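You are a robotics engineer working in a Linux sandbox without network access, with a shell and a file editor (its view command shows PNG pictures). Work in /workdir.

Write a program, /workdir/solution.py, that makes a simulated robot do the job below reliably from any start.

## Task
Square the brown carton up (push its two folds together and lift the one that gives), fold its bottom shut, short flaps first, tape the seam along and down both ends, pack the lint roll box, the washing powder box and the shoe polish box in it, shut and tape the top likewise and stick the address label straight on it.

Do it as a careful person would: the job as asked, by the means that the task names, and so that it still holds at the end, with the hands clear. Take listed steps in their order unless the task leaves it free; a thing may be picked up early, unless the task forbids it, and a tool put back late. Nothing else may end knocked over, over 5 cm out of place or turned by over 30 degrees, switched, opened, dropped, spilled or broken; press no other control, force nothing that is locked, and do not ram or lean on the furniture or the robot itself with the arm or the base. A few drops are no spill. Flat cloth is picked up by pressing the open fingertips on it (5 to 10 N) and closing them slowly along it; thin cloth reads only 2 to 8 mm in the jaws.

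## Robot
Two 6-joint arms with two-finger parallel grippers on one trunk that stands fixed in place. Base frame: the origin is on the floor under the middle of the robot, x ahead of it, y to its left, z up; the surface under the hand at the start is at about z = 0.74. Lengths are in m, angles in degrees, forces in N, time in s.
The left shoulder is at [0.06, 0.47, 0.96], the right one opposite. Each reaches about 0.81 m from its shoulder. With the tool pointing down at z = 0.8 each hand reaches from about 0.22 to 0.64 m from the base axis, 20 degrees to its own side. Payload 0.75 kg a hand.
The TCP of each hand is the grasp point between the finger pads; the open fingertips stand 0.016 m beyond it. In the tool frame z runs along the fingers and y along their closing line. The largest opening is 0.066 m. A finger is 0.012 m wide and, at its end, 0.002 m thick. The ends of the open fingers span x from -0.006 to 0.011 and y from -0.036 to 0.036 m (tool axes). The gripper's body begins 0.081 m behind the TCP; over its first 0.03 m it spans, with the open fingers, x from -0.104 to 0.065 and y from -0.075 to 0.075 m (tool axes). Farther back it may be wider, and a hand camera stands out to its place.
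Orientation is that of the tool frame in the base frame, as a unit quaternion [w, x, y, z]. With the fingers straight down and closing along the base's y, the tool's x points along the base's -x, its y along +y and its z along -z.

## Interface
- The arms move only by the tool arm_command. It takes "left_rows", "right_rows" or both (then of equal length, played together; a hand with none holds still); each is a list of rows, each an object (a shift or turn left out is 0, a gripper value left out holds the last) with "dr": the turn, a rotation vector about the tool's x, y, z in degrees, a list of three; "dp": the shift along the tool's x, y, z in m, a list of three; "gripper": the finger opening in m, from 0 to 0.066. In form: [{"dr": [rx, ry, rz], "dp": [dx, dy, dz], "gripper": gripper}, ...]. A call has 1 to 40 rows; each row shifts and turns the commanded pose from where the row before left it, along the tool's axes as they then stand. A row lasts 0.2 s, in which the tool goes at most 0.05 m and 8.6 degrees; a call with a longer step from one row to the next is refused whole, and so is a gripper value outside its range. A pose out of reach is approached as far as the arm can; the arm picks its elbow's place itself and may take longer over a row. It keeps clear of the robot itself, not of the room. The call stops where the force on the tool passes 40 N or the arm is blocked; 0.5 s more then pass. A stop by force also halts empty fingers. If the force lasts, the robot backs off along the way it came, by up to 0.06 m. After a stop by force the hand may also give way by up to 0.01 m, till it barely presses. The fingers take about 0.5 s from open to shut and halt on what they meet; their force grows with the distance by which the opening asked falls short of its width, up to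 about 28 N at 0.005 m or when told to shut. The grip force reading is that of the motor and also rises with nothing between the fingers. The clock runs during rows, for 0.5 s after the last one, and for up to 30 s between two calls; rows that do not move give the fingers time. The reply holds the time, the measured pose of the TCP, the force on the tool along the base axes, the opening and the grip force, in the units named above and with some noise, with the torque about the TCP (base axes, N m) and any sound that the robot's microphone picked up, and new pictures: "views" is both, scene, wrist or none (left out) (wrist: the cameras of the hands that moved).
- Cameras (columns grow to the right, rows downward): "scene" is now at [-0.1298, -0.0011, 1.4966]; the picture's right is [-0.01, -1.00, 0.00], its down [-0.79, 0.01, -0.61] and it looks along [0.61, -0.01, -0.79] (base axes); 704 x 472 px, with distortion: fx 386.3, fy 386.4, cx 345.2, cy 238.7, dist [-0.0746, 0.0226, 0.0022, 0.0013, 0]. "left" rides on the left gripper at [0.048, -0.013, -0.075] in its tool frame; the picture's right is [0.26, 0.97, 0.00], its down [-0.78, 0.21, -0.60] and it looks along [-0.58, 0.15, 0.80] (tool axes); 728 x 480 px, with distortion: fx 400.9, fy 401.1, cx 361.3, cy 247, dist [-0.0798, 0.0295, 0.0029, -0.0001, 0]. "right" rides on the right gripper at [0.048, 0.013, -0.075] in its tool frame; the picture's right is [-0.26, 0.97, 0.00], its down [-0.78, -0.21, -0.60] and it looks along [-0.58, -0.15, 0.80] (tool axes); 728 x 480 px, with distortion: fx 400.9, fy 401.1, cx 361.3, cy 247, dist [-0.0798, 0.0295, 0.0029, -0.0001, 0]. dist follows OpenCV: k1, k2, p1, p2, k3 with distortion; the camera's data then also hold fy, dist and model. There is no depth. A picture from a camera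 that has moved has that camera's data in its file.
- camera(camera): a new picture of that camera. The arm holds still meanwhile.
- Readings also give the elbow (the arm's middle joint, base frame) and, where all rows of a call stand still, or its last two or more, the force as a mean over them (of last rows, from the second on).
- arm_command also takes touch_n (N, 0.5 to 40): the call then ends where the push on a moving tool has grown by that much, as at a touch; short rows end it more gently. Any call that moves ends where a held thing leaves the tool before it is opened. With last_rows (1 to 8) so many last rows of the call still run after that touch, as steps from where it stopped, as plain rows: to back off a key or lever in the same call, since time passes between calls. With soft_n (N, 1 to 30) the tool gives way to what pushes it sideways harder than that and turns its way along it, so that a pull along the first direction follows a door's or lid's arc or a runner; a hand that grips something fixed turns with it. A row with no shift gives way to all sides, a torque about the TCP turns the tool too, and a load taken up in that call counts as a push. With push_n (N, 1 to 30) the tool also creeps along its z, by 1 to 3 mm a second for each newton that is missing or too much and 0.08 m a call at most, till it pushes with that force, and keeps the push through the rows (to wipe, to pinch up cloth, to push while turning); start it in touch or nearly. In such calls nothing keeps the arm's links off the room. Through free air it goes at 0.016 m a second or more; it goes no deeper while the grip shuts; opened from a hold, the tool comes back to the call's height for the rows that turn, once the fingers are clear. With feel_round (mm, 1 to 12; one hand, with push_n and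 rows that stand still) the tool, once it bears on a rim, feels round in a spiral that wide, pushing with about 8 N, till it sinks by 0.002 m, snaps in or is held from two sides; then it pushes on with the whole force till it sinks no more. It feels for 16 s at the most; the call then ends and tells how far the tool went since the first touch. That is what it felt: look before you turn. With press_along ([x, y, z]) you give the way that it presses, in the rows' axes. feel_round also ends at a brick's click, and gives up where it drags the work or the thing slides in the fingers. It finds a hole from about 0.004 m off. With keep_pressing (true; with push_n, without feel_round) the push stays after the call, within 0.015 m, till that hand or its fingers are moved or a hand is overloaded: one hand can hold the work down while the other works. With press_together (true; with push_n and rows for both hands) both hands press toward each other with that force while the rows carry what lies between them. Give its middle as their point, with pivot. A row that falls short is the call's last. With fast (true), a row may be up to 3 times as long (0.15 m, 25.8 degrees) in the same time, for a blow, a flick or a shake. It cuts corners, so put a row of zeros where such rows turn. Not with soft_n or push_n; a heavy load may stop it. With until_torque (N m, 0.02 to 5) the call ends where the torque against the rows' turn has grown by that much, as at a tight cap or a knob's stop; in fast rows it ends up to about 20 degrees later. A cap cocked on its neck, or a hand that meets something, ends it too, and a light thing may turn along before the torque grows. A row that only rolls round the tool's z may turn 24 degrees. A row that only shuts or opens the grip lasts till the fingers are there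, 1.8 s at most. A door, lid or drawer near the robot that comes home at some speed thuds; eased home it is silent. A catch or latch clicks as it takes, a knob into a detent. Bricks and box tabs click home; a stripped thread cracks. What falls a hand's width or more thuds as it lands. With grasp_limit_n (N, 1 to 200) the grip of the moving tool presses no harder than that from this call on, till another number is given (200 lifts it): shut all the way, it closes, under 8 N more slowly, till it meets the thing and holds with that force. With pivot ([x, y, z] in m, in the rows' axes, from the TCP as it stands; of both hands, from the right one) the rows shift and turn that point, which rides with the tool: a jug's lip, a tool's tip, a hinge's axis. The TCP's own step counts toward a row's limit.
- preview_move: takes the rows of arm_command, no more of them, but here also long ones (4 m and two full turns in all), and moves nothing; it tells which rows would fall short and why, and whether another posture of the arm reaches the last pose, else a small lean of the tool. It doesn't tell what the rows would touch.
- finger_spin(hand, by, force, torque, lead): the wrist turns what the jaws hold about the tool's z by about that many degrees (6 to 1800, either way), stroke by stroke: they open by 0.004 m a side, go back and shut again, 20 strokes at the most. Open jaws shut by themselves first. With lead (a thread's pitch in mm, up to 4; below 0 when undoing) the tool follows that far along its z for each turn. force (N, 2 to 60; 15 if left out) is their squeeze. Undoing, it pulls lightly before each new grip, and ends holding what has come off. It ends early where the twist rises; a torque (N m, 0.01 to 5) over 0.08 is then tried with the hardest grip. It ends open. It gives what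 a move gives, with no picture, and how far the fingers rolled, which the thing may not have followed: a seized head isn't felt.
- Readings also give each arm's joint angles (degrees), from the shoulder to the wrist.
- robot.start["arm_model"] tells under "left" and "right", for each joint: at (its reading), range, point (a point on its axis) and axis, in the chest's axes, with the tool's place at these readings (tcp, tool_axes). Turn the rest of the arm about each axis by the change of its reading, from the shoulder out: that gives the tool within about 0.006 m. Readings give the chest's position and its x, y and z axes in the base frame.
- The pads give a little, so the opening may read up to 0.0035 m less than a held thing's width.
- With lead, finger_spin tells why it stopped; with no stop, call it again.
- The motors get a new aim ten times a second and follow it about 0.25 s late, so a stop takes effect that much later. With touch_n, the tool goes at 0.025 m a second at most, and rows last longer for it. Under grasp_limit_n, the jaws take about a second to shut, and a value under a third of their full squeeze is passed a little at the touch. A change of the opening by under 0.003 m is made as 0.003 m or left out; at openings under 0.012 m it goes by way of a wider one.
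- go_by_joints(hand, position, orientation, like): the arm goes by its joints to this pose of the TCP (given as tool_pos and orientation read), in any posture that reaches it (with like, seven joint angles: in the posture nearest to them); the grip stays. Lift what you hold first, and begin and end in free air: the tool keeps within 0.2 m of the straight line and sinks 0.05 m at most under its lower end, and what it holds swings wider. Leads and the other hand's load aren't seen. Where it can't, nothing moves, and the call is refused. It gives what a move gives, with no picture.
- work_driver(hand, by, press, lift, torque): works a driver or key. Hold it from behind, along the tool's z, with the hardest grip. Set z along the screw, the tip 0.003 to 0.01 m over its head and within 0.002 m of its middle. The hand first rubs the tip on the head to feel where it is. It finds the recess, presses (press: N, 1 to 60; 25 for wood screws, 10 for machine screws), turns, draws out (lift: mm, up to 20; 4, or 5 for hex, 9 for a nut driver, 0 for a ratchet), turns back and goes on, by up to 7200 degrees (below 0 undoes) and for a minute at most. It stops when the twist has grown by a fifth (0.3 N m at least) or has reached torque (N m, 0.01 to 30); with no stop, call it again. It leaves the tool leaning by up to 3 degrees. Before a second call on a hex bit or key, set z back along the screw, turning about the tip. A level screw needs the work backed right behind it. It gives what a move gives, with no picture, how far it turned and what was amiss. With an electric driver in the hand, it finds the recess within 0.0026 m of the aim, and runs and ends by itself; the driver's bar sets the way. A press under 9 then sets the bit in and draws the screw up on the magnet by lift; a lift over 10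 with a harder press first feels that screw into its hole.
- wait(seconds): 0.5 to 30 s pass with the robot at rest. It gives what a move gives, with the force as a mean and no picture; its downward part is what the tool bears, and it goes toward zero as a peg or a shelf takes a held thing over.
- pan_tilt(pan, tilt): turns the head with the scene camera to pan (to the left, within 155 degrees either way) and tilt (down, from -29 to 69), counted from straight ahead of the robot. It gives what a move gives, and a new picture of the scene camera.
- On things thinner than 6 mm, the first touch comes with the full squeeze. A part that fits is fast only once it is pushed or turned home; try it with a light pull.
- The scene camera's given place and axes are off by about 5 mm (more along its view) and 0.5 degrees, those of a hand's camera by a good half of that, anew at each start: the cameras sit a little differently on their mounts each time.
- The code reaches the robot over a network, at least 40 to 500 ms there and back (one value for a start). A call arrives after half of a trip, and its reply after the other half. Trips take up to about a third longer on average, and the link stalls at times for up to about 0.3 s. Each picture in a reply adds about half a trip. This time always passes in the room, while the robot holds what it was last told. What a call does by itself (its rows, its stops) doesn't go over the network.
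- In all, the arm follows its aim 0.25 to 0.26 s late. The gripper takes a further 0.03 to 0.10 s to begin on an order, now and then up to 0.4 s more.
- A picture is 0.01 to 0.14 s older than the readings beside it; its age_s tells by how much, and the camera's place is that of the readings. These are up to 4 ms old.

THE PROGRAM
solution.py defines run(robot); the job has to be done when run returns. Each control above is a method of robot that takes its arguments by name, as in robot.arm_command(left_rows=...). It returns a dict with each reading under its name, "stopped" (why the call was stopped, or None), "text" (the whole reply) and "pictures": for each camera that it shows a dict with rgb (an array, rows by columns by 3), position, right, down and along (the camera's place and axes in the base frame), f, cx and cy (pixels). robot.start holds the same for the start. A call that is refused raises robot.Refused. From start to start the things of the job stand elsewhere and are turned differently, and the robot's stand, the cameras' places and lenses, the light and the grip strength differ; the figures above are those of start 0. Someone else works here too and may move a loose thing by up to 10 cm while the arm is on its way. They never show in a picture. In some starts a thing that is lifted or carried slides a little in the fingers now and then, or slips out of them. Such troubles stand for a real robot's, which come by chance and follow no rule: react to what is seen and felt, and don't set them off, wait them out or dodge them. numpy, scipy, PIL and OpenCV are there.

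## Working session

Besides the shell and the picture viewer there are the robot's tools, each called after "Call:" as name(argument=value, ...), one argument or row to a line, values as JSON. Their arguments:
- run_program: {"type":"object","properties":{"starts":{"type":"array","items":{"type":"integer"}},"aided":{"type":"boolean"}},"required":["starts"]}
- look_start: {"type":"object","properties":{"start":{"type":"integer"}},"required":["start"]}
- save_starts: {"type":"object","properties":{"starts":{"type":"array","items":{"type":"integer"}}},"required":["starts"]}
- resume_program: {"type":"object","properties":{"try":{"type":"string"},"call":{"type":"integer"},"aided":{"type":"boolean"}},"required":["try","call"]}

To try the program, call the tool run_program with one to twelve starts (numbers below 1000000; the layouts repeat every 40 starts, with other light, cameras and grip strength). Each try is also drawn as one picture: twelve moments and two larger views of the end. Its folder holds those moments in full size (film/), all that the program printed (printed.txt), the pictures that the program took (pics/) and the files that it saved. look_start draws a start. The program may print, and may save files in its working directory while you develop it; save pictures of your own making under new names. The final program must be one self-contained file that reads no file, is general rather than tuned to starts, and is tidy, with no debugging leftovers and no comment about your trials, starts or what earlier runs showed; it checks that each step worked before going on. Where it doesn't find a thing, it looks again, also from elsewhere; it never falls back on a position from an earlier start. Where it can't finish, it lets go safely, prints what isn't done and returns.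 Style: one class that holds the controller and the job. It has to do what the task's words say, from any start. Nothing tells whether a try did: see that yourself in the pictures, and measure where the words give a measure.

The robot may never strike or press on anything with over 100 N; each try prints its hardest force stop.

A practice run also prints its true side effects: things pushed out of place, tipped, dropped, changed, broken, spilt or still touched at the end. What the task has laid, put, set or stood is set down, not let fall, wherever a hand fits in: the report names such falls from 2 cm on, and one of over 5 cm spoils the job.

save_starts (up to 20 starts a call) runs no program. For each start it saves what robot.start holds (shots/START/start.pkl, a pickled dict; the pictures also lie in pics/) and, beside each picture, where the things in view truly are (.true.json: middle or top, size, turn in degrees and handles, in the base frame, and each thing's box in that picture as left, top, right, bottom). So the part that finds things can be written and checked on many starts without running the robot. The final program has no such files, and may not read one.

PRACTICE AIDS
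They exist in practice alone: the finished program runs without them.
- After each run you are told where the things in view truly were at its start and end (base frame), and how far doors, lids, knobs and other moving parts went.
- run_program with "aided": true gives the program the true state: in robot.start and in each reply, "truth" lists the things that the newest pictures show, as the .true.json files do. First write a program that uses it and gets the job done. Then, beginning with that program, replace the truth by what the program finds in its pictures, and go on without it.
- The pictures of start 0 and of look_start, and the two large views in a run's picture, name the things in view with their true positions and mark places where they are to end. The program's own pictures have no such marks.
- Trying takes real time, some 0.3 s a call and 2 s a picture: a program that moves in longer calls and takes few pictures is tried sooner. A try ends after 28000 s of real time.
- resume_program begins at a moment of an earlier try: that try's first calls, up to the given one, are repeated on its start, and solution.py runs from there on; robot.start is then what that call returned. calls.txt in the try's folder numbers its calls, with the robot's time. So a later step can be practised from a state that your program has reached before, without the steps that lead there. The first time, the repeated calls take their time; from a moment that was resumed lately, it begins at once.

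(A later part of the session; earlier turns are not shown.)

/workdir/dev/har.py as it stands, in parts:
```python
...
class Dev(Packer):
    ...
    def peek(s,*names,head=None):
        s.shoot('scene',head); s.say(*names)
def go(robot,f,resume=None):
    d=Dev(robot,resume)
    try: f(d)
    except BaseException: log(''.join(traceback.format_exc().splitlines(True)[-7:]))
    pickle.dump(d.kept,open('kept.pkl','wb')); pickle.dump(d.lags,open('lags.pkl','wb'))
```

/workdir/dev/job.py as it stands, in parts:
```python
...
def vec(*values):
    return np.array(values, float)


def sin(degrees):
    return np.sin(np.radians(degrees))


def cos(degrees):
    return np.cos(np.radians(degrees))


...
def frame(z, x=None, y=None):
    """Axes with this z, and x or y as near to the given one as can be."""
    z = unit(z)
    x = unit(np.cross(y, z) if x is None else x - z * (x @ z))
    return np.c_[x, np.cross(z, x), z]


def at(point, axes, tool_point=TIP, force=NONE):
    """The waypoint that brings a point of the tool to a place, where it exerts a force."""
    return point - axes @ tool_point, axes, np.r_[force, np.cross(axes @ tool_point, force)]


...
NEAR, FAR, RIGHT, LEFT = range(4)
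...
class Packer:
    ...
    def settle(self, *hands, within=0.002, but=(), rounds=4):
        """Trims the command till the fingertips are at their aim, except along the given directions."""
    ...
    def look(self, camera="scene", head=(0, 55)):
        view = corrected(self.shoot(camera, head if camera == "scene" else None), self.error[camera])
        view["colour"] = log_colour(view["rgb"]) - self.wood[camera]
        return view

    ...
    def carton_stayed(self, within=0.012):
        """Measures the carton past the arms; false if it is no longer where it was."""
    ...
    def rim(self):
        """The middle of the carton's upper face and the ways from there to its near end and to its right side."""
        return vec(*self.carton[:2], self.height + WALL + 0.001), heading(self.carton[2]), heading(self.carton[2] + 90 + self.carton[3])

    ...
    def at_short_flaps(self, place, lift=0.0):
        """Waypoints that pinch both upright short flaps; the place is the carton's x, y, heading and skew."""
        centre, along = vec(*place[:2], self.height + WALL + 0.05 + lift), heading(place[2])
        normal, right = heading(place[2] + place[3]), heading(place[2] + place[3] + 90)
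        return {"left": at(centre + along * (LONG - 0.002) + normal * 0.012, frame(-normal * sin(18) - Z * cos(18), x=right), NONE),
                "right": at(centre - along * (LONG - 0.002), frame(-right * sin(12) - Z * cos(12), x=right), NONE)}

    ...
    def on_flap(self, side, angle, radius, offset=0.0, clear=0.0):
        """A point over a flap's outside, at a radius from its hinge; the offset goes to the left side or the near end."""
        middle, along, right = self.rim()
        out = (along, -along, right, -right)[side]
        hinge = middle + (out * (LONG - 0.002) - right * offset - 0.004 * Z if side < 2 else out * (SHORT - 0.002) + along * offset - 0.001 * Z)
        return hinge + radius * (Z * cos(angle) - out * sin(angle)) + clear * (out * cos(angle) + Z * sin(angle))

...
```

```bash
cd /workdir && cat src/h_flaps.py dev/har.py dev/build.sh dev/t.sh dev/logs.sh dev/film.py; cat solution.py
```

```text
    # The standing carton. Its sides are the near and far end and the right and left long side.

    def stand(self, place, lower):
        """Notes where the carton stands with its upper flaps open; lower is the angle of the flaps beneath."""
        self.carton, self.lower = np.r_[place[:3], np.zeros(5)], lower
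        self.height = TABLE + WALL + (0.001 if lower else FLAP)
        self.enclose()

    def enclose(self):
        axes = turn(Z, self.carton[2])
        points = np.concatenate(carton_model(self.height, self.lower)(self.carton)[0]) @ axes
        self.obstacles["carton"] = block(axes @ (points.min(0) + points.max(0)) / 2, self.carton[2], np.ptp(points, 0))

    def fit_carton(self, view, shift=NONE):
        model = carton_model(self.height, self.lower)
        place, quality = fit([view], model, self.carton + np.r_[shift, np.zeros(5)], (0.02, 0.02, 10, 12, 15, 15, 15, 15), "card")
        return place, quality * coverage(view, model(place)[0], "card")

    def carton_stayed(self, within=0.012):
        """Measures the carton past the arms; false if it is no longer where it was."""
        place, quality = self.fit_carton(self.look())
        log("stayed", place, quality); self.say()
        stayed = quality > 0.14 and np.all(np.abs(place - self.carton)[:3] < vec(1, 1, 500) * within)
        if stayed:
            self.carton = place
        return stayed

    def find_carton(self):
        """Measures the carton with the arms out of the way, and searches for it if need be."""
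        self.rest(*HANDS)
        for view in self.views():
            fits = [self.fit_carton(view)]
            if fits[0][1] < 0.22:
                model = carton_model(self.height, self.lower)
                shifts = itertools.product(np.linspace(-0.12, 0.12, 9), np.linspace(-0.12, 0.12, 9), range(-45, 46, 15))
                shifts = sorted(shifts, key=lambda shift: -coverage(view, model(self.carton + np.r_[shift, np.zeros(5)])[0], "card"))
                fits += [self.fit_carton(view, shift) for shift in shifts[:25]]
            place = best_fit(fits, 0.17)
            log("carton", place, fits[0][1], max(f[1] for f in fits)); self.say()
            if place is not None:
                self.carton = place
                return self.enclose()
        raise Failed("the carton is lost from sight")

    def get_ready(self, plan, *openings):
        """Takes hands to the start of the paths that plan gives, and again if the carton has been moved meanwhile."""
        for _ in range(3):
            for (hand, path), opening in zip(plan().items(), itertools.cycle(openings)):
                self.approach(hand, path, opening)
            if self.carton_stayed():
                return plan()
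            self.find_carton()
        raise Failed("the carton doesn't stay in its place")

    def rim(self):
        """The middle of the carton's upper face and the ways from there to its near end and to its right side."""
        return vec(*self.carton[:2], self.height + WALL + 0.001), heading(self.carton[2]), heading(self.carton[2] + 90 + self.carton[3])

    def at_ends(self, place, z, force=0.0, gap=0.0, pitch=40.0, roll=0.0):
        """Waypoints that hold the carton by its end walls: between the shut left fingers and the open right ones.

        Its place is given by x, y, heading and skew."""
        centre, along, normal = vec(*place[:2], z), heading(place[2]), heading(place[2] + place[3])
        left = frame(-heading(90 + 0.15 * (place[2] - 90)) * cos(pitch) - Z * sin(pitch), x=-Z)
        right = frame(normal * cos(pitch) - Z * sin(pitch), x=-Z) @ turn(Z, roll)
        return {hand: at(centre - SIDE[hand] * (along * LONG + normal * gap), axes,
                         vec(0.0025 + 0.0085 * np.clip(pitch / 15, 0, 1) * np.sign(axes[2, 0]), 0, 0.016), SIDE[hand] * along * force)
                for hand, axes in zip(HANDS, (left, right))}

    def together(self, *stages, **options):
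        return self.move({hand: [stage[hand] for stage in stages] for hand in HANDS}, **options)

    def take_carton(self, z, later, roll=0.0):
        """Squeezes the carton between both hands at height z, in postures that suit the later stages."""
        def plan():
            stages = [self.at_ends(self.carton, z + lift, gap=0.02, roll=roll) for lift in (0.03, 0)] + later
            return {hand: [stage[hand] for stage in stages] for hand in HANDS}

        self.get_ready(plan, 0, OPEN)
        self.together(self.at_ends(self.carton, z, gap=0.015, roll=roll))
        self.settle(*HANDS)
        self.together(*(self.at_ends(self.carton, z, force, roll=roll) for force in (0, SQUEEZE)), step=0.005, hold=1)

    def release_carton(self, place, z, roll=0.0):
        self.together(self.at_ends(place, z, roll=roll), self.at_ends(place, z, gap=0.02, roll=roll),
                      self.at_ends(place, z + 0.04, gap=0.03, roll=roll), step=0.01)
        self.carton[:4] = place
        self.enclose()

    def at_short_flaps(self, place, lift=0.0):
        """Waypoints that pinch both upright short flaps; the place is the carton's x, y, heading and skew."""
        centre, along = vec(*place[:2], self.height + WALL + 0.05 + lift), heading(place[2])
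        normal, right = heading(place[2] + place[3]), heading(place[2] + place[3] + 90)
        return {"left": at(centre + along * (LONG - 0.002) + normal * 0.012, frame(-normal * sin(18) - Z * cos(18), x=right), NONE),
                "right": at(centre - along * (LONG - 0.002), frame(-right * sin(12) - Z * cos(12), x=right), NONE)}

    def pinch(self, hand, path):
        self.go(hand, *path)
        self.settle(hand)
        self.set_grip(hand, 0)
        log("pinch", self.width(hand))

    def carry_carton(self, goal):
        """Carries the open carton to a goal by its short flaps and sets it square; the right hand keeps its hold."""
        def plan():
            stages = [self.at_short_flaps(*stage) for stage in ((self.carton, 0.06), (self.carton,), ((*goal, 0),), ((*goal, 0), 0.06))]
            return {hand: [stage[hand] for stage in stages] for hand in HANDS}

        for hand, path in reversed(self.get_ready(plan, 0.05).items()):
            self.pinch(hand, path[:2])
        place = vec(*goal, 0 if self.lower else 2)
        self.together(self.at_short_flaps(self.carton, 0.006), self.at_short_flaps(place, 0.006), self.at_short_flaps(place),
                      step=0.008, angle=3, hold=1)
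        self.carton[:4] = place
        self.peek()
        self.let_go("left", 0.05)
        self.enclose()

    def on_flap(self, side, angle, radius, offset=0.0, clear=0.0):
        """A point over a flap's outside, at a radius from its hinge; the offset goes to the left side or the near end."""
        middle, along, right = self.rim()
        out = (along, -along, right, -right)[side]
        hinge = middle + (out * (LONG - 0.002) - right * offset - 0.004 * Z if side < 2 else out * (SHORT - 0.002) + along * offset - 0.001 * Z)
        return hinge + radius * (Z * cos(angle) - out * sin(angle)) + clear * (out * cos(angle) + Z * sin(angle))

    def flap_paths(self):
        """For each flap, the waypoints of the fingertip that folds it, with the way back for the far one."""
        middle, along, right = self.rim()
        near, side, left = (frame(-way * cos(pitch) - Z * sin(pitch), x=-Z) for way, pitch in ((along, 32), (unit(right - 0.5 * along), 38), (along, 45)))
        far = frame(-right * sin(12) - Z * cos(12), x=right)
        inner, outer = vec(0.0025, np.sign(far[:, 1] @ along) * 0.034, 0.015), vec(0.006, -np.sign(left[:, 1] @ right) * 0.033, 0.014)

        def arc(flap, axes, tip, radius, offset, clear, end):
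            start = min(self.carton[4 + flap], 30)
            path = [at(self.on_flap(flap, angle, np.interp(angle, (10, 50), radius), offset, clear), axes, tip)
                    for angle in np.linspace(start, end, 9)]
            ready = shifted(path[0], 0.015 * (along, -along, right, -right)[flap])
            return [shifted(ready, 0.04 * Z), ready, *path]

        return (arc(NEAR, near, TIP, (0.055, 0.043), 0.03, 0.007, 100), arc(FAR, far, inner, (0.06, 0.05), 0.02, 0.003, 100),
                arc(RIGHT, side, TIP, (0.055, 0.05), -0.01, 0.007, 90), arc(LEFT, left, outer, (0.052, 0.046), 0.06, 0.004, 90))

    def fold_near_flap(self):
        """While the right hand holds the carton by its far flap, the left one folds the near flap in and bears on it."""
        self.approach("left", self.flap_paths()[NEAR], 0)
        assert self.carton_stayed(0.03)
        near = self.flap_paths()[NEAR]
        self.go("left", *near[:2])
        self.settle("left")
        for i in (2, 5, 8):
            self.go("left", *near[i:i + 3], step=0.006); self.peek()
        self.go("left", loaded(near[-1], -9 * Z, vec(0.02, 0, -0.03)), hold=1); self.peek()
        self.let_go("right", away=0.055 * Z)

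    def fold_far_flap(self):
        """Creases the far flap right down to its wall, so that it stays in."""
        self.carton[4 + NEAR] = 95
        assert self.carton_stayed(0.03)
        far, along = self.flap_paths()[FAR], self.rim()[1]
        self.go("right", *far[:2])
        self.settle("right")
        for i in (2, 5, 8):
            self.go("right", *far[i:i + 3], step=0.006); self.peek()
        axes = far[0][1]
        deeper = [shifted(far[-1], self.on_flap(FAR, angle, 0.05) - self.on_flap(FAR, 100, 0.05)) for angle in (100, 118, 135)]
        self.go("right", *deeper, at(self.on_flap(FAR, 180, 0.04, 0.02), axes), step=0.006); self.peek()
        self.set_grip("right", 0, 10); self.peek()
        self.set_grip("right", OPEN)
        self.go("right", *deeper[::-1], shifted(far[-1], 0.05 * Z), shifted(far[-1], 0.11 * Z - 0.03 * along), step=0.012); self.peek()

    def fold_long_flaps(self):
        """Folds the long flaps in; the left hand ends with a finger on each."""
        (_, _, side, left), (middle, along, right) = self.flap_paths(), self.rim()
        self.approach("right", side, 0)
        self.go("right", side[1])
        self.go("right", *side[2:7], step=0.006); self.peek()
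        self.go("right", *side[7:], loaded(side[-1], -10 * Z), step=0.006, hold=1); self.peek()
        near = shifted(self.aim["left"], NONE)
        self.go("left", near, shifted(near, 0.03 * Z + 0.01 * along), shifted(near, 0.11 * Z + 0.01 * along), step=0.012)
        self.go("left", left[0], grip=OPEN, hold=1)
        self.go("left", left[1]); self.peek()
        self.go("left", *left[2:7], step=0.006); self.peek()
        self.go("left", *left[7:], step=0.006); self.peek()
        self.go("left", at(middle + 0.06 * along, left[0][1], vec(0.011, 0, 0.016), -14 * Z), hold=1)
        self.go("right", side[-1], shifted(side[-1], 0.05 * Z + 0.05 * right))
        self.carton[3:] = 0, 90, 90, 90, 90
        self.enclose()
import sys,pickle,re,glob,traceback,os,time
sys.path.insert(0,'/workdir/dev')
import job
from job import *
np.set_printoptions(precision=3,suppress=True,linewidth=220)
_f=[]
def log(*a):
    if not _f: _f.append(open('log.txt','w'))
    _f[0].write(' '.join(str(x) for x in a)+'\n'); _f[0].flush()
job.log=log; job.print=log
class Dev(Packer):
    verbose=0; n=0
    def __init__(s,robot,resume=None):
        s.truth={}; s.lags=[]; s.marks={}; s.kept=[]
        super().__init__(robot)
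        if resume:
            s.marks=pickle.load(open(f'/workdir/runs/{resume[0]}/marks.pkl','rb')); st=pickle.loads(s.marks[resume[1]]); s.__dict__.update(st); s.marks={k:v for k,v in s.marks.items() if k<=resume[1]}
            if 'left_tool_pos' in robot.start: assert np.abs(np.subtract(robot.start['right_tool_pos'],s.reading['right_tool_pos'])).max()<.003,'resume mismatch'
    def mark(s,name=''):
        st={k:v for k,v in s.__dict__.items() if k not in ('robot','marks','verbose','lags','kept')}; st['reading']={k:v for k,v in s.reading.items() if k!='pictures'}
        s.marks[s.n]=pickle.dumps(st); pickle.dump(s.marks,open('marks.pkl','wb')); log(f'== mark {s.n} {name} t={s.reading["time"]:.0f}')
    def call(s,control,**a):
        try: r=super().call(control,**a)
        except s.robot.Refused as e: log('REFUSED',control,e); raise
        s.n+=1
        if r.get('pictures'):
            for t in r.get('truth') or []:
                s.truth[t['name'].replace('brown carton ','')]=t
                if t['name'].endswith('wall') and 'now' in t and 'left wall' in s.truth: s.truth['left wall']={**s.truth['left wall'],'now':180-t['now'] if 'back' in t['name'] else t['now']}
        x=[l for l in r['text'].split('\n') if l and not re.match(r'(time|left_|right_|chest|head pan|(left|right) joints allow|stops so|picture)',l)]
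        x=[l[:150] for l in x if control in ('arm_command','wait') or r['stopped']]
        if control=='arm_command':
            for h in HANDS:
                if h+'_rows' in a: s.lags.append((h,s.aim_joints[h],s.aim_joints[h]-s.joints(h),s.drag[h],s.trim[h],s.aim[h][2]))
        if x or (s.verbose and control=='arm_command'): log(f'#{s.n}',*[s.brief(h) for h in HANDS if h+'_rows' in a],*x)
        return r
    def brief(s,h):
        return f"{h[0]} {s.point(h)} e{((s.aim[h][0]-s.pose(h)[0])*1000).round().astype(int)} F{np.round(s.reading[h+'_force']).astype(int)} w{s.width(h):.3f} q{s.joints(h).round().astype(int)}"
    def shoot(s,camera,head=None):
        v=super().shoot(camera,head); s.kept.append((s.n,{**v,'rgb':cv2.imencode('.png',v['rgb'])[1]},dict(s.truth),dict(s.error),pickle.dumps((s.carton,s.things,s.wood)))); return v
    def say(s,*names):
        o=[]
        for n,t in s.truth.items():
            if 'now' in t and (n=='left wall' or 'flap' in n and abs(t['now'])>1.5): o.append(''.join(w[0] if i!=1 or w=='wall' else w[0].upper() for i,w in enumerate(n.replace('back','Kback').split()[:2]))+f"={t['now']:.0f}")
            elif n in ('brown carton',)+names: o.append(f"{n.split()[-1]}:{t.get('centre',t.get('top'))} y{t['yaw']:.0f} t{t.get('tilt')}")
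        log(f'#{s.n} T',' '.join(sorted(o)))
    def check(s):
        o=[]
        for n,p in s.things.items():
            t=s.truth.get({'gun':'red tape gun','label':'address label','flat':'inside'}.get(n,n))
            if not t or not s.blocks_of(n): continue
            c=vec(*t['top'][:2],0)+turn(Z,t['yaw'])@vec(.075,.045,0) if n=='flat' else t['centre']
            o.append(f"{n[:4]} {(p[0]-c[0])*1000:.0f},{(p[1]-c[1])*1000:.0f},{wrap(p[2]-t['yaw']-90*(n not in('flat','gun')),180):.0f}")
        log('err',*o)
    def peek(s,*names,head=None):
        s.shoot('scene',head); s.say(*names)
def go(robot,f,resume=None):
    d=Dev(robot,resume)
    try: f(d)
    except BaseException: log(''.join(traceback.format_exc().splitlines(True)[-7:]))
    pickle.dump(d.kept,open('kept.pkl','wb')); pickle.dump(d.lags,open('lags.pkl','wb'))
#!/bin/bash
cd /workdir; cat src/[a-z]_*.py > dev/job.py
#!/bin/bash
/workdir/dev/logs.sh ${1:-150} | grep -B1 ' T \|stopp\|Fail\|== mark\|heard' | grep -v '^--$' | sed 's/ q\[[^]]*\]//; s/  */ /g'
#!/bin/bash
# logs of the latest run: logs.sh [tail] [width]
cd /workdir; N=$(ls runs | sed 's/_.*//' | sort -n | tail -1); for r in runs/${N}_*; do echo "--- $r"; tail -${1:-40} $r/log.txt | cut -c1-${2:-220}; done
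# film.py run idx,idx,... [x0 y0 x1 y1] [cols] : crops of film frames ('k' prefix: kept pictures)
from kept import *
import glob
run=sys.argv[1]; run=sorted(glob.glob(f'/workdir/runs/{run}*'))[0].split('/')[-1]
F=sorted(glob.glob(f'/workdir/runs/{run}/film/*.png')); box=[int(a) for a in sys.argv[3:7]] or [0,0,728,480]; ims=[]
for t in sys.argv[2].split(','):
    im=load(run)[int(t[1:])][1]['rgb'] if t[0]=='k' else cv2.imread(F[int(t)])[...,::-1]
    ims.append(np.ascontiguousarray(im[box[1]:box[3],box[0]:box[2]] if im.shape[1]!=728 else im))
cols=int(sys.argv[7]) if len(sys.argv)>7 else min(len(ims),3); w=min(1100//cols,700)
sheet([cv2.resize(i,None,fx=w/i.shape[1],fy=w/i.shape[1],interpolation=cv2.INTER_CUBIC) for i in ims],cols)
import sys; sys.path.insert(0,'/workdir/dev')
from har import *
def f(d):
    d.peek(); d.approach("left", d.flap_paths()[NEAR], 0); d.carton_stayed(.03); d.call('wait',seconds=10); d.carton_stayed(.03); d.verbose=1
    R=d.flap_paths()[NEAR][0][1]; m,a,r=d.rim()
    P=lambda s,t: at(d.on_flap(NEAR,0,.058,t)+a*s,R,vec(-.006,0,.016))
    d.go('left',P(.01,0)); d.settle('left')
    for s,t in ((0,0),(-.005,0),(-.01,0),(-.01,.01),(-.015,.015),(-.02,.015),(-.03,.015),(-.03,0),(-.04,0)):
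        d.go('left',P(s,t),step=.003); d.peek()
    d.look('left')
def run(robot): go(robot,f,('086_start0',144))
```

View /workdir/start0/pics/000_scene.png

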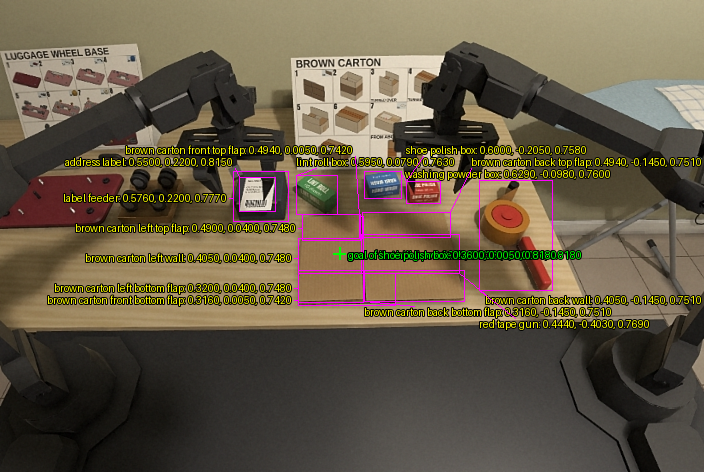

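```bash
cd /workdir && cat runs/048_start0/solution.py; cat runs/048_start0/log.txt 2>/dev/null | tail -30 | cut -c1-200; cat runs/051_start0/solution.py; cat runs/087_start0/log.txt | cut -c1-200; ls runs/087_start0 runs/087_start0/film
```

```text
import sys; sys.path.insert(0,'/workdir/dev')
from lib import *
def run(robot):
    d=Dev(robot,('044_start0',101))
    def step(**k):
        ok=d.go(v=0.006,w=5,quiet=True,views='scene',**k); d.say(d.r['truth']); print('    ',*[(d.r[h+'_force'],((d.cmd[h][0]-d.pose(h)[0])*1000).round()) for h in HANDS])
        if not ok: raise SystemExit
    c,f,a=boxframe(d)
    def RR(h,e,roll=0):
        u=a*SG[h]; return frame(u*cs(e)-Z*sn(e),x=-u*sn(e)-Z*cs(e))@rot('z',roll)
    yi=np.sign(RR('left',0)[:,1]@f)
    def short(h,lat,y):
        u=a*SG[h]; H=c-u*0.11+f*lat
        Q=lambda th,dz: at(H+u*0.075*sn(th)+Z*(0.075*cs(th)+dz),RR(h,th*0.15),A(0.014,y,-0.004))
        return [Q(0,0.04),Q(0,-0.008)]+[Q(t,np.interp(t,(0,30),(-0.008,-0.002))) for t in range(10,80,10)]+[at(H+Z*z,RR(h,e),A(0.021,y,s)) for z,e,s in ((0.012,15,-0.05),(0.0,22,-0.035),(-0.012,32,-0.028))]
    PL=short('left',-0.035,yi*0.038); PR=short('right',0.035,0)
    u=-a; H=c-u*0.11-f*0.035
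    sw=[at(H+Z*(np.interp(r,(0,45,90,110),(0.019,0.018,0.007,0.01))-0.012),RR('left',32,-yi*r),A(0.0025,yi*0.042,-0.028)) for r in range(10,111,10)]
    F=c-u*0.11-f*0.076+Z*0.004
    dn=[at(F+u*0.03+(f*sn(t)+Z*cs(t))*0.058+(Z*sn(t)-f*cs(t))*0.004+Z*z,RR('left',50,-yi*r),A(0.0025,-yi*0.033,0.014)) for t,r,z in ((50,100,0),(65,95,0),(80,90,0),(90,90,-0.015))]
    begin(d,'left',PL+sw+dn,gl=0.066); begin(d,'right',PR,gr=0)
    for l,r in zip(PL[1:],PR[1:]): step(left=l,right=r)
    for l in sw[1::2]+sw[-1:]+dn: step(left=l)
#107 T KB=-15.7 Kw=96.4 brown carton:[0.262, 0.013, 0.866] y-91.0 t90 fB=-0.5 fT=0.1 inside:[0.339, 0.011, 0.911] y-91.0 tNone lB=27.5 lT=0.5 lw=83.6 rB=22.5 rT=0.0 rw=83.6
     ([-2.7, 3.9, 5.9], array([ 4., -2., -2.])) ([-2.1, -5.1, 5.2], array([-6.,  6., -4.]))
#108 T KB=-15.7 KT=1.6 Kw=95.9 brown carton:[0.261, 0.012, 0.866] y-91.0 t90 fB=-1.5 fT=0.5 inside:[0.338, 0.011, 0.911] y-91.0 tNone lB=38.5 lT=0.5 rB=31.6 rT=0.0 rw=84.1
     ([-1.4, 2.3, 5.7], array([ 5., -0., -1.])) ([-1.8, -4.1, 5.6], array([-6.,  5., -6.]))
#109 T KB=-15.7 KT=0.5 Kw=95.3 brown carton:[0.26, 0.012, 0.866] y-92.0 t90 fB=-2.2 fT=1.2 inside:[0.337, 0.01, 0.911] y-92.0 tNone lB=48.0 lT=0.5 rB=41.2 rT=0.0 rw=84.7
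     ([-3.9, 3.9, 6.3], array([ 6., -0., -2.])) ([-0.7, -3.0, 6.4], array([-4.,  4., -8.]))
#110 T KB=-15.7 KT=-0.2 Kw=92.7 brown carton:[0.259, 0.007, 0.866] y-92.0 t90 fB=-1.2 fT=1.4 inside:[0.336, 0.004, 0.911] y-92.0 tNone lB=53.4 lT=0.5 rB=52.7 rT=0.0 rw=87.3
     ([-2.0, 5.4, 9.9], array([ 4.,  0., -7.])) ([-0.7, -0.4, 5.8], array([-2.,  2., -8.]))
#111 T KB=-15.7 KT=0.3 Kw=90.4 brown carton:[0.259, 0.001, 0.866] y-92.0 t90 fB=-0.8 fT=1.0 inside:[0.336, -0.002, 0.911] y-92.0 tNone lB=65.1 lT=0.5 rB=63.3 rT=0.0 rw=89.5
     ([-1.9, 5.5, 6.1], array([ 2., -1., -5.])) ([-3.3, -4.6, 6.6], array([-1.,  2., -8.]))
#112 T KB=-15.9 KT=0.5 Kw=92.9 brown carton:[0.258, 0.01, 0.866] y-94.0 t90 fB=-1.6 fT=1.0 inside:[0.334, 0.004, 0.911] y-94.0 tNone lB=77.1 lT=0.5 rB=82.1 rT=0.0 rw=87.1
     ([3.2, -10.0, 4.6], array([ 8., 11., -7.])) ([1.1, 7.4, 2.8], array([ 10., -11.,  -2.]))
#113 T KB=-15.9 KT=2.1 Kw=92.6 brown carton:[0.266, 0.018, 0.866] y-96.0 t90 fB=-1.4 fT=0.0 inside:[0.342, 0.01, 0.911] y-96.0 tNone lB=94.9 rB=93.5 rT=0.0 rw=87.4
     ([2.3, -4.8, 2.3], array([5., 5., 0.])) ([2.3, 3.9, 2.4], array([ 6., -9., -3.]))
#114 T KB=-15.9 KT=1.9 Kw=92.6 brown carton:[0.266, 0.019, 0.866] y-96.0 t90 fB=-1.5 fT=-0.0 inside:[0.342, 0.011, 0.911] y-96.0 tNone lB=104.4 rB=106.1 rT=0.0 rw=87.4
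     ([0.0, 0.3, 8.1], array([ 6.,  7., -6.])) ([-2.4, 0.9, 8.9], array([ 6., -8., -7.]))
#115 T KB=-15.9 KT=0.4 Kw=92.6 brown carton:[0.264, 0.019, 0.866] y-96.0 t90 fB=-0.2 fT=1.3 inside:[0.34, 0.011, 0.911] y-96.0 tNone lB=101.2 lT=0.5 rB=106.4 rT=0.0 rw=87.4
     ([1.4, -4.8, 9.5], array([ 3.,  6., -7.])) ([-2.2, 1.4, 9.4], array([ 7., -9., -7.]))
#116 T KB=-15.9 KT=0.3 Kw=92.6 brown carton:[0.264, 0.019, 0.866] y-96.0 t90 fB=3.3 fT=1.3 inside:[0.34, 0.011, 0.911] y-96.0 tNone lB=100.5 lT=0.5 rB=106.4 rT=0.0 rw=87.4
     ([2.1, -0.6, 9.0], array([-1.,  3., -8.])) ([-3.5, 0.4, 8.6], array([ 7., -8., -7.]))
#117 T KB=-15.9 KT=0.1 Kw=92.6 brown carton:[0.264, 0.019, 0.866] y-96.0 t90 fB=8.1 fT=1.4 lB=100.4 lT=0.5 lw=87.4 rB=106.4 rT=0.0 rw=87.4
     ([2.9, -1.0, 13.8], array([ -5.,   2., -13.])) ([-4.4, -0.8, 9.2], array([ 8., -9., -7.]))
#118 T KB=-15.9 KT=-0.6 Kw=92.6 brown carton:[0.263, 0.018, 0.866] y-95.0 t90 fB=27.0 fT=1.8 lB=100.3 lT=0.5 rB=106.4 rT=0.0 rw=87.4
     ([-0.1, 4.4, 17.6], array([ -1.,   3., -16.])) ([-2.5, 1.6, 8.0], array([ 7., -9., -7.]))
#119 T KB=-15.9 KT=-1.5 Kw=92.4 brown carton:[0.263, 0.008, 0.866] y-90.0 t90 fB=37.3 fT=1.8 lB=101.9 lT=0.5 lw=87.6 rB=109.0 rT=0.0 rw=87.6
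     ([-3.5, 0.1, 13.6], array([ 13.,  11., -15.])) ([-0.2, 3.3, 7.3], array([ 4., -6., -6.]))
#120 l [0.3012 0.0539 0.9469] lag [0. 0. 0.] [0. 0. 0.] F [2.0, -1.6, 2.8] w 0.0659 q [ 44  12 118  90  41 -29]
     ['stopped in row 2 (left hand): the arm was blocked (hand on something outside)']
#120 T KB=-15.9 KT=0.9 Kw=92.5 brown carton:[0.269, 0.004, 0.866] y-88.0 t90 fB=32.8 fT=-0.4 lB=95.8 lT=0.5 lw=87.5 rB=108.1 rT=0.0 rw=87.5
     ([2.0, -1.6, 2.8], array([0., 0., 0.])) ([-1.4, 1.1, 1.6], array([ 3., -6., -7.]))
import sys; sys.path.insert(0,'/workdir/dev')
from lib import *
def run(robot):
    d=Dev(robot,('048_start0',114))
    c,f,a=boxframe(d)
    p,R=d.cmd['left']; step(d,left=(p+Z*0.03+a*0.02,R)); step(d,left=[(p+Z*0.05+a*0.09,R),(p+Z*0.17+a*0.09+f*0.08,R)],v=0.02)
    c,f,a=boxframe(d); u=-a; H=c-u*0.11+f*0.02
    R=frame(f*sn(12)-Z*cs(12),x=-f); yi=np.sign(R[:,1]@u)
    P=[at(H+u*0.042+Z*0.12,R,A(0.0025,yi*0.033,0.014))]+[at(H+(u*sn(t)+Z*cs(t))*0.05+Z*0.003,R,A(0.0025,yi*0.033,0.014)) for t in (50,75,95,115,135)]
    begin(d,'left',[(P[0][0]+Z*0.04+a*0.06,R)]+P); step(d,left=P[0],v=0.02)
    for l in P[1:]: step(d,left=l)
    step(d,left=at(H+u*0.001-Z*0.04,R,A(0.0025,0,0.014)))
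    step(d,gl=0,hold=6,grasp_limit_n=10)
    step(d,gl=0.066,hold=3)
    step(d,left=P[3]); step(d,left=P[0],v=0.015)
#145 T KB=-9 carton:[0.334, -0.207, 0.866] y-42 t90 lw=89
stayed [  0.384  -0.151 140.045  -2.764  -1.241  -0.469   0.583  -5.372] 0.18453777219221348
#150 T KB=-9 carton:[0.333, -0.209, 0.866] y-40 t90 lw=88
stayed [  0.384  -0.151 140.045  -2.764  -1.241  -0.544   0.583  -5.477] 0.18866440879874402
#152 T KB=-9 carton:[0.333, -0.209, 0.866] y-40 t90 lw=88
#153 l [ 0.285 -0.069  0.967] e[2 0 1] F[-1  6  0] w0.000 q[ 78  21  96 -72  33  91]
#154 l [ 0.293 -0.075  0.968] e[1 0 0] F[-1  6  0] w0.000 q[ 78  22  93 -70  34  89]
#155 T KB=-9 carton:[0.33, -0.212, 0.867] y-38 t90 lw=86
#156 l [ 0.297 -0.078  0.967] e[ 1 -1  0] F[-2  8  1] w0.000 q[ 77  23  92 -70  33  88]
#157 T KB=-9 carton:[0.324, -0.223, 0.867] y-32 t90 lw=80
#158 l [ 0.301 -0.082  0.968] e[1 0 0] F[-2  7  0] w0.000 q[ 77  24  91 -69  33  87]
#159 T KB=-9 carton:[0.319, -0.233, 0.867] y-26 t90 lw=74
#160 l [ 0.308 -0.076  0.964] e[1 1 3] F[ 1 -7 -2] w0.000 q[ 76  23  92 -70  32  87]
#161 T KB=-9 carton:[0.318, -0.235, 0.867] y-25 t90 lw=73
#162 l [ 0.315 -0.073  0.963] e[ 1 -1  4] F[-1  0 -2] w0.000 q[ 75  23  92 -69  31  86]
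#163 T KB=-9 carton:[0.318, -0.236, 0.866] y-24 t90 lw=72
#164 l [ 0.319 -0.077  0.967] e[1 0 1] F[-2  6  2] w0.000 q[ 74  24  91 -69  31  86]
#165 T KB=-9 carton:[0.318, -0.236, 0.866] y-24 t90 lw=72
#166 l [ 0.323 -0.086  0.967] e[5 2 0] F[-2  7  1] w0.000 q[ 74  25  89 -68  31  84]
#167 T KB=-9 carton:[0.317, -0.24, 0.867] y-23 t90 lw=69
#168 l [ 0.318 -0.095  0.967] e[0 0 0] F[-2  5  0] w0.000 q[ 75  27  87 -66  32  83]
#169 T KB=-9 carton:[0.315, -0.245, 0.867] y-20 t90 lw=67
#170 l [ 0.317 -0.105  0.969] e[ 8  3 -1] F[-3  8  1] w0.000 q[ 75  28  84 -64  32  80]
#171 T KB=-9 carton:[0.314, -0.25, 0.867] y-18 t90 lw=64
runs/087_start0:
calls.txt
film
film.png
kept.pkl
lags.pkl
log.txt
pics
printed.txt
solution.py

runs/087_start0/film:
00_222s.png
01_234s.png
02_250s.png
03_259s.png
04_270s.png
05_274s.png
06_276s.png
07_279s.png
08_280s.png
09_281s.png
10_285s.png
11_285s.png
```

```bash
cd /workdir && cat > solution.py <<'E'
import sys; sys.path.insert(0,'/workdir/dev')
from har import *
def f(d):
    d.carton_stayed(.03); d.verbose=1
    R=d.at_short_flaps(d.carton)['left'][1]; m,a,r=d.rim()
    tip=vec(.0025,np.sign(R[:,1]@a)*.025,.015)
    P=lambda th,rad,c=0.002: at(d.on_flap(NEAR,th,rad,0.02,c),R,tip)
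    d.go('left',P(0,.1,.02),P(0,.055,.02)); d.settle('left')
    for th,rad in ((0,.055),(5,.055),(10,.055),(20,.055),(35,.05),(50,.05),(75,.05),(100,.045)):
        d.go('left',P(th,rad),step=.004); d.peek()
    d.look('left')
def run(robot): go(robot,f,('086_start0',144))
E
cat runs/053_start0/solution.py runs/055_start0/solution.py; grep ' T ' runs/055_start0/log.txt | cut -c1-200 | tail -14
```

```text
import sys; sys.path.insert(0,'/workdir/dev')
from lib import *
def run(robot):
    d=Dev(robot,('051_start0',128))
    def longflap(h,side,t0,s=0.04,y=45):
        c,f,a=boxframe(d); u=a*SG[h]; n=-f*side; K=c-u*(0.11-s)-n*0.076+Z*0.004; g=u*cs(y)+n*sn(y)
        RR=lambda e: frame(g*cs(e)-Z*sn(e),x=-Z)
        Q=lambda t,dz: at(K+(n*sn(t)+Z*cs(t))*0.075+Z*dz,RR(max(t,0)*0.2),A(0.016,0,-0.012))
        return [Q(t0,0.04),Q(t0,-0.01)]+[Q(t,np.interp(t,(10,40),(-0.01,-0.003))) for t in range(t0+10,76,10)]+[at(K+n*r+Z*z,RR(e),A(0.006,0,0.014)) for r,z,e in ((0.066,0.008,25),(0.058,-0.008,35))]
    P=longflap('left',-1,0)
    d.rel('left',(0,0.1,0.04),gl=0,quiet=True)
    begin(d,'left',P)
    for l in P[1:]: step(d,left=l)
    c,f,a=boxframe(d)
    p,R=d.cmd['right']; step(d,right=(p+Z*0.025-a*0.01,R)); step(d,right=(p+Z*0.11-a*0.09,R),v=0.02)
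    P=longflap('right',1,-16)
    begin(d,'right',P)
    for r in P[1:]: step(d,right=r)
    d.go(left=(d.cmd['left'][0]+A(0,0.02,0.1),d.cmd['left'][1]),right=(d.cmd['right'][0]+A(0,-0.02,0.1),d.cmd['right'][1]),v=0.01,quiet=True)
    park(d,'left'); park(d,'right'); d.look()
import sys; sys.path.insert(0,'/workdir/dev')
from lib import *
def run(robot):
    d=Dev(robot,('053_start0',154))
    c,f,a=boxframe(d); u=a; n=-f; K=c-u*0.06-n*0.076+Z*0.004; g=u*cs(45)+n*sn(45)
    RR=lambda e: frame(g*cs(e)-Z*sn(e),x=-Z)
    p,R=d.cmd['left']
    step(d,left=(p+Z*0.016,R)); step(d,left=(p+Z*0.016-f*0.035,R)); step(d,left=(p-f*0.035,R))
    p,R=d.cmd['right']
    step(d,right=(p+Z*0.035-n*0.01,R))
    T=lambda t,r,e: at(K+(n*sn(t)+Z*cs(t))*r+(Z*sn(t)-n*cs(t))*0.004,RR(e),A(0.006,0,0.014))
    step(d,right=(T(10,0.05,35)[0]+Z*0.04,RR(35)))
    for t in (15,45,75,90,105): step(d,right=T(t,0.05,35))
    p,R=d.cmd['left']
    for t,dl in ((75,Z*0.025-f*0.002),(45,Z*0.045-f*0.015),(25,Z*0.06-f*0.03)): step(d,right=T(t,0.05,35),left=(p+dl,R))
    d.rel('right',(0,-0.1,0.12),quiet=True); d.rel('left',(0.05,0.08,0.08),quiet=True)
    park(d,'right'); d.look()
    c,f,a=boxframe(d)
    R=frame(-a*cs(45)-Z*sn(45),x=-Z); P=[at(c+a*0.06+Z*z,R,A(0.006,0,0.014)) for z in (0.1,0.05,0.03,0.01,-0.008)]
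    begin(d,'left',P,gl=0.066)
    for l,g in zip(P[1:],(0.066,0.06,0.05,0.05)): step(d,left=l,gl=g)
    d.look(); takegun(d); d.head(-15,40); d.look(); guntool(d)
#161 T KB=34.8 Kw=92.1 brown carton:[0.231, 0.009, 0.866] y-84.0 t90 fB=90.4 fT=2.9 inside:[0.307, 0.018, 0.911] y-84.0 tNone lB=99.0 lT=0.5 lw=87.9 rB=90.0 rT=0.0 rw=87.9
#162 T KB=48.9 Kw=92.0 brown carton:[0.23, 0.009, 0.866] y-84.0 t90 fB=90.4 fT=3.2 inside:[0.307, 0.018, 0.911] y-84.0 tNone lB=99.0 lT=0.5 lw=88.0 rB=90.0 rT=0.0 rw=88.0
#163 T KB=56.1 Kw=91.9 brown carton:[0.227, 0.008, 0.866] y-84.0 t90 fB=90.4 fT=5.2 inside:[0.304, 0.016, 0.911] y-84.0 tNone lB=99.0 lT=0.5 lw=88.1 rB=90.1 rT=0.0 rw=88.1
#164 T KB=57.5 Kw=91.8 brown carton:[0.226, 0.008, 0.866] y-84.0 t90 fB=90.4 fT=6.2 inside:[0.302, 0.016, 0.911] y-84.0 tNone lB=99.0 lT=0.5 lw=88.2 rB=90.1 rT=0.0 rw=88.2
#165 T KB=34.8 KT=-1.0 Kw=91.7 brown carton:[0.212, 0.017, 0.862] y-89.0 t88 fB=86.1 fT=-0.4 inside:[0.287, 0.019, 0.909] y-89.0 tNone lB=98.5 lw=88.3 rB=89.3 rT=-0.0 rw=88.3
#166 T KB=34.8 KT=-1.0 Kw=91.8 brown carton:[0.207, 0.017, 0.861] y-89.0 t86 fB=73.3 fT=-0.4 inside:[0.28, 0.019, 0.911] y-89.0 tNone lB=98.5 lw=88.2 rB=88.1 rw=88.2
#167 T KB=34.5 KT=-1.0 Kw=91.8 brown carton:[0.203, 0.016, 0.86] y-89.0 t84 fB=60.7 fT=-0.4 inside:[0.274, 0.018, 0.913] y-89.0 tNone lB=98.5 lw=88.2 rB=87.7 rw=88.2
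#171 T KB=34.4 Kw=91.8 brown carton:[0.207, 0.017, 0.862] y-86.0 t88 fB=53.4 fT=-0.4 inside:[0.282, 0.022, 0.909] y-86.0 tNone lB=98.5 lw=88.2 rB=87.6 rT=0.1 rw=88.2
#173 T KB=38.1 Kw=91.7 brown carton:[0.207, 0.017, 0.862] y-86.0 t88 fB=53.3 fT=-0.4 inside:[0.282, 0.021, 0.909] y-86.0 tNone lB=98.5 lw=88.3 rB=87.7 rw=88.3
#174 T KB=49.2 Kw=91.5 brown carton:[0.207, 0.016, 0.862] y-86.0 t88 fB=55.4 fT=-0.4 inside:[0.282, 0.021, 0.909] y-86.0 tNone lB=98.5 lw=88.5 rB=88.0 rT=0.2 rw=88.5
#175 T KB=69.1 Kw=91.3 brown carton:[0.207, 0.017, 0.862] y-87.0 t88 fB=73.8 fT=-0.4 inside:[0.282, 0.021, 0.909] y-87.0 tNone lB=98.5 lw=88.7 rB=88.8 rT=0.2 rw=88.7
#176 T KB=83.0 KT=-0.9 Kw=91.3 brown carton:[0.207, 0.017, 0.862] y-87.0 t88 fB=84.7 fT=-0.4 inside:[0.282, 0.021, 0.909] y-87.0 tNone lB=98.5 lw=88.7 rB=89.4 rT=0.2 rw=88.7
#177 T KB=83.3 KT=-0.9 Kw=91.3 brown carton:[0.207, 0.017, 0.862] y-87.0 t88 fB=84.9 fT=-0.4 inside:[0.282, 0.021, 0.909] y-87.0 tNone lB=98.5 lw=88.7 rB=89.4 rT=0.2 rw=88.7
#184 T KB=85.2 Kw=91.3 brown carton:[0.207, 0.017, 0.862] y-87.0 t88 fB=86.1 fT=-0.4 inside:[0.282, 0.021, 0.909] y-87.0 tNone lB=98.5 lw=88.7 rB=89.5 rT=0.2 rw=88.7
```

Call:
run_program(
  starts=[],
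)

```text
refused: 1 to 12 whole numbers below 1000000
```

Call:
resume_program(
  try="086_start0",
  call=144,
  aided=true,
)

```text
start 0: the program ran to its end; ended at 257 s after 8 calls; force stops 0; side effects: post carton left bottom is still touched; post carton right bottom is still touched; picture: runs/088_start0/film.png
truly, at the start (base frame, m): brown carton middle [0.405, 0.005, 0.742], turned -90.0 degrees; lint roll box middle [0.595, 0.079, 0.763], turned 138.0 degrees; brown carton inside top [0.36, 0.005, 0.818], turned -90.0 degrees; washing powder box middle [0.629, -0.098, 0.76], turned 10.0 degrees; shoe polish box middle [0.6, -0.205, 0.758], turned -177.0 degrees; address label middle [0.55, 0.22, 0.815], turned -90.0 degrees; brown carton back bottom flap middle [0.316, -0.145, 0.751], turned to 0.0 degrees (shut 90.0, open 0.0); brown carton back wall middle [0.405, -0.145, 0.751], turned to 178.0 degrees (shut 90.0, open 0.0); brown carton left bottom flap middle [0.32, 0.04, 0.748], turned to 0.0 degrees (shut 90.0, open 0.0); brown carton front bottom flap middle [0.316, 0.005, 0.742], turned to 0.0 degrees (shut 90.0, open 0.0); brown carton back top flap middle [0.494, -0.145, 0.751], turned to 0.0 degrees (shut 90.0, open 0.0); brown carton left wall middle [0.405, 0.04, 0.748], turned to 2.0 degrees (shut 90.0, open 0.0); brown carton left top flap middle [0.49, 0.04, 0.748], turned to 0.0 degrees (shut 90.0, open 0.0); brown carton front top flap middle [0.494, 0.005, 0.742], turned to 0.0 degrees (shut 90.0, open 0.0); label feeder middle [0.576, 0.22, 0.777], turned -90.0 degrees; red tape gun middle [0.444, -0.403, 0.769], turned 5.0 degrees
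truly, at the end (base frame, m): brown carton middle [0.333, -0.211, 0.867], turned -40.0 degrees; lint roll box middle [0.595, 0.079, 0.763], turned 138.0 degrees; brown carton inside top [0.382, -0.152, 0.912], turned -40.0 degrees; shoe polish box middle [0.6, -0.205, 0.758], turned -177.0 degrees; address label middle [0.55, 0.22, 0.815], turned -90.0 degrees; brown carton right bottom flap middle [0.471, -0.226, 0.952], turned to -0.3 degrees (shut 90.0, open 0.0); brown carton left bottom flap middle [0.3, -0.084, 0.953], turned to 2.6 degrees (shut 90.0, open 0.0); brown carton right wall middle [0.471, -0.226, 0.867], turned to 87.2 degrees (shut 90.0, open 0.0); brown carton back bottom flap middle [0.441, -0.093, 0.956], turned to -8.8 degrees (shut 90.0, open 0.0); brown carton left wall middle [0.299, -0.082, 0.868], turned to 87.2 degrees (shut 90.0, open 0.0); brown carton front bottom flap middle [0.333, -0.211, 0.956], turned to 0.1 degrees (shut 90.0, open 0.0); brown carton back wall middle [0.437, -0.097, 0.868], turned to 92.8 degrees (shut 90.0, open 0.0); brown carton right top flap middle [0.471, -0.225, 0.782], turned to 0.0 degrees (shut 90.0, open 0.0); brown carton left top flap middle [0.299, -0.082, 0.783], turned to 0.0 degrees (shut 90.0, open 0.0); brown carton back top flap middle [0.436, -0.097, 0.779], turned to 0.8 degrees (shut 90.0, open 0.0); brown carton front top flap middle [0.333, -0.21, 0.778], turned to 0.9 degrees (shut 90.0, open 0.0)
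truly, parts that move: brown carton back bottom flap turns from 90 (shut) to 0 (open) degrees: 0 at the start, -8.8 to 0 on the way, -8.8 at the end; brown carton back wall turns from 90 (shut) to 0 (open) degrees: 178 at the start, 90.7 to 178 on the way, 92.8 at the end; brown carton left bottom flap turns from 90 (shut) to 0 (open) degrees: 0 at the start, -1 to 2.6 on the way, 2.6 at the end; brown carton front bottom flap turns from 90 (shut) to 0 (open) degrees: 0 at the start, 0 to 0.1 on the way, 0.1 at the end; brown carton back top flap turns from 90 (shut) to 0 (open) degrees: 0 at the start, 0 to 0.8 on the way, 0.8 at the end; brown carton left wall turns from 90 (shut) to 0 (open) degrees: 2 at the start, 2 to 89.3 on the way, 87.2 at the end; brown carton left top flap turns from 90 (shut) to 0 (open) degrees: 0 at the start, 0 to 0 on the way, 0 at the end; brown carton front top flap turns from 90 (shut) to 0 (open) degrees: 0 at the start, 0 to 0.9 on the way, 0.9 at the end
```

```bash
cd /workdir && dev/t.sh
```

```text
stayed [ 0.386 -0.149 139.007 -2.454 -0.983 -0.399 -0.273 -7.052] 0.21378627040341067
#145 T KB=-9 carton:[0.334, -0.207, 0.866] y-42 t90 lw=89
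#149 l [ 0.329 -0.076 0.984] e[ 3 -1 -6] F[-6 10 -4] w0.050
#150 T KB=-9 carton:[0.333, -0.209, 0.866] y-40 t90 lw=88
#151 l [ 0.33 -0.08 0.985] e[ 5 1 -7] F[-5 9 -3] w0.050
#152 T KB=-9 carton:[0.333, -0.211, 0.867] y-40 t90 lB=3 lw=87
 File "/workdir/dev/job.py", line 809, in move
 raise Failed(f"the {hand} arm can't follow its path")
job.Failed: the left arm can't follow its path
```

```bash
cd /workdir && cat > solution.py <<'E'
import sys; sys.path.insert(0,'/workdir/dev')
from har import *
def f(d):
    d.carton_stayed(.03); d.verbose=1
    m,a,r=d.rim()
    R=lambda e: frame(-a*sin(e)-Z*cos(e),x=r)
    tip=vec(.0025,np.sign(R(0)[:,1]@a)*.025,.015)
    P=lambda th,rad,c=0.002: at(d.on_flap(NEAR,th,rad,0.02,c),R(28+.25*th),tip)
    d.go('left',P(0,.1,.02),P(0,.058,.015)); d.settle('left')
    for th,rad in ((0,.058),(5,.058),(10,.058),(20,.055),(35,.05),(50,.05),(75,.05),(100,.045)):
        d.go('left',P(th,rad),step=.004); d.peek()
    d.look('left')
def run(robot): go(robot,f,('086_start0',144))
E
```

```text
(no output)
```

Call:
resume_program(
  try="086_start0",
  call=144,
  aided=true,
)

```text
start 0: the program ran to its end; ended at 265 s after 19 calls; force stops 0; side effects: post carton back bottom is still touched; post carton right bottom is still touched; picture: runs/089_start0/film.png
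truly, at the start (base frame, m): brown carton middle [0.405, 0.005, 0.742], turned -90.0 degrees; lint roll box middle [0.595, 0.079, 0.763], turned 138.0 degrees; brown carton inside top [0.36, 0.005, 0.818], turned -90.0 degrees; washing powder box middle [0.629, -0.098, 0.76], turned 10.0 degrees; shoe polish box middle [0.6, -0.205, 0.758], turned -177.0 degrees; address label middle [0.55, 0.22, 0.815], turned -90.0 degrees; brown carton back bottom flap middle [0.316, -0.145, 0.751], turned to 0.0 degrees (shut 90.0, open 0.0); brown carton back wall middle [0.405, -0.145, 0.751], turned to 178.0 degrees (shut 90.0, open 0.0); brown carton left bottom flap middle [0.32, 0.04, 0.748], turned to 0.0 degrees (shut 90.0, open 0.0); brown carton front bottom flap middle [0.316, 0.005, 0.742], turned to 0.0 degrees (shut 90.0, open 0.0); brown carton back top flap middle [0.494, -0.145, 0.751], turned to 0.0 degrees (shut 90.0, open 0.0); brown carton left wall middle [0.405, 0.04, 0.748], turned to 2.0 degrees (shut 90.0, open 0.0); brown carton left top flap middle [0.49, 0.04, 0.748], turned to 0.0 degrees (shut 90.0, open 0.0); brown carton front top flap middle [0.494, 0.005, 0.742], turned to 0.0 degrees (shut 90.0, open 0.0); label feeder middle [0.576, 0.22, 0.777], turned -90.0 degrees; red tape gun middle [0.444, -0.403, 0.769], turned 5.0 degrees
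truly, at the end (base frame, m): brown carton middle [0.321, -0.251, 0.866], turned -21.0 degrees; lint roll box middle [0.595, 0.079, 0.763], turned 138.0 degrees; brown carton inside top [0.349, -0.18, 0.911], turned -21.0 degrees; washing powder box middle [0.629, -0.098, 0.76], turned 10.0 degrees; shoe polish box middle [0.6, -0.205, 0.758], turned -177.0 degrees; address label middle [0.55, 0.22, 0.815], turned -90.0 degrees; brown carton right bottom flap middle [0.479, -0.239, 0.951], turned to 1.4 degrees (shut 90.0, open 0.0); brown carton back bottom flap middle [0.437, -0.129, 0.951], turned to -26.0 degrees (shut 90.0, open 0.0); brown carton left bottom flap middle [0.273, -0.158, 0.951], turned to 1.8 degrees (shut 90.0, open 0.0); brown carton right wall middle [0.48, -0.239, 0.866], turned to 64.7 degrees (shut 90.0, open 0.0); brown carton back wall middle [0.431, -0.145, 0.866], turned to 115.3 degrees (shut 90.0, open 0.0); brown carton left wall middle [0.272, -0.157, 0.866], turned to 64.7 degrees (shut 90.0, open 0.0); brown carton front bottom flap middle [0.321, -0.252, 0.955], turned to -1.2 degrees (shut 90.0, open 0.0); brown carton right top flap middle [0.48, -0.239, 0.782], turned to 0.0 degrees (shut 90.0, open 0.0); brown carton back top flap middle [0.431, -0.145, 0.778], turned to 0.7 degrees (shut 90.0, open 0.0); brown carton left top flap middle [0.272, -0.157, 0.782], turned to 0.0 degrees (shut 90.0, open 0.0)
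truly, parts that move: brown carton back bottom flap turns from 90 (shut) to 0 (open) degrees: 0 at the start, -26 to 0 on the way, -26 at the end; brown carton back wall turns from 90 (shut) to 0 (open) degrees: 178 at the start, 90.7 to 178 on the way, 115.3 at the end; brown carton left bottom flap turns from 90 (shut) to 0 (open) degrees: 0 at the start, -1 to 13.5 on the way, 1.8 at the end; brown carton front bottom flap turns from 90 (shut) to 0 (open) degrees: 0 at the start, -2.3 to 0.1 on the way, -1.2 at the end; brown carton back top flap turns from 90 (shut) to 0 (open) degrees: 0 at the start, -1 to 0.8 on the way, 0.7 at the end; brown carton left wall turns from 90 (shut) to 0 (open) degrees: 2 at the start, 2 to 89.3 on the way, 64.7 at the end; brown carton left top flap turns from 90 (shut) to 0 (open) degrees: 0 at the start, 0 to 0 on the way, 0 at the end; brown carton front top flap turns from 90 (shut) to 0 (open) degrees: 0 at the start, 0 to 2.6 on the way, 0.8 at the end
```

```bash
cd /workdir && dev/t.sh
```

```text
stayed [ 0.386 -0.15 138.915 -2.208 -1.772 -0.575 0.451 -7.742] 0.21440595545485197
#145 T KB=-9 carton:[0.334, -0.207, 0.866] y-42 t90 lw=89
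#147 l [ 0.33 -0.076 0.984] e[0 0 1] F[-5 9 -2] w0.050
#148 T KB=-9 carton:[0.333, -0.21, 0.867] y-40 t90 lB=2 lw=88
#149 l [ 0.333 -0.08 0.986] e[1 1 0] F[-4 7 0] w0.050
#150 T KB=-9 carton:[0.334, -0.211, 0.867] y-40 t90 lB=5 lw=87
#151 l [ 0.337 -0.084 0.987] e[ 1 2 -1] F[-2 2 1] w0.050
#152 T KB=-9 carton:[0.335, -0.213, 0.868] y-40 t90 lB=7 lw=87
#153 l [ 0.341 -0.088 0.98 ] e[2 1 2] F[-1 -2 4] w0.050
#154 T KB=-9 carton:[0.335, -0.214, 0.866] y-40 t90 lB=14 lw=86
#155 l [ 0.345 -0.096 0.968] e[5 2 5] F[-2 -3 3] w0.050
#156 T KB=-9 carton:[0.324, -0.24, 0.866] y-27 t90 lB=10 lw=72
#157 l [ 0.345 -0.105 0.963] e[12 6 3] F[-4 -2 7] w0.050
#158 T KB=-12 carton:[0.322, -0.244, 0.866] y-25 t90 fB=-2 fT=2 lB=12 lw=68
#159 l [ 0.346 -0.114 0.953] e[17 9 -4] F[-6 2 5] w0.050
#160 T KB=-13 carton:[0.32, -0.252, 0.866] y-21 t90 fT=2 lB=2 lw=63 rB=2
#161 l [ 0.357 -0.106 0.94 ] e[ 3 4 -9] F[ 2 -8 5] w0.051
#162 T KB=-26 carton:[0.321, -0.251, 0.866] y-21 t90 fT=2 lB=2 lw=65
```

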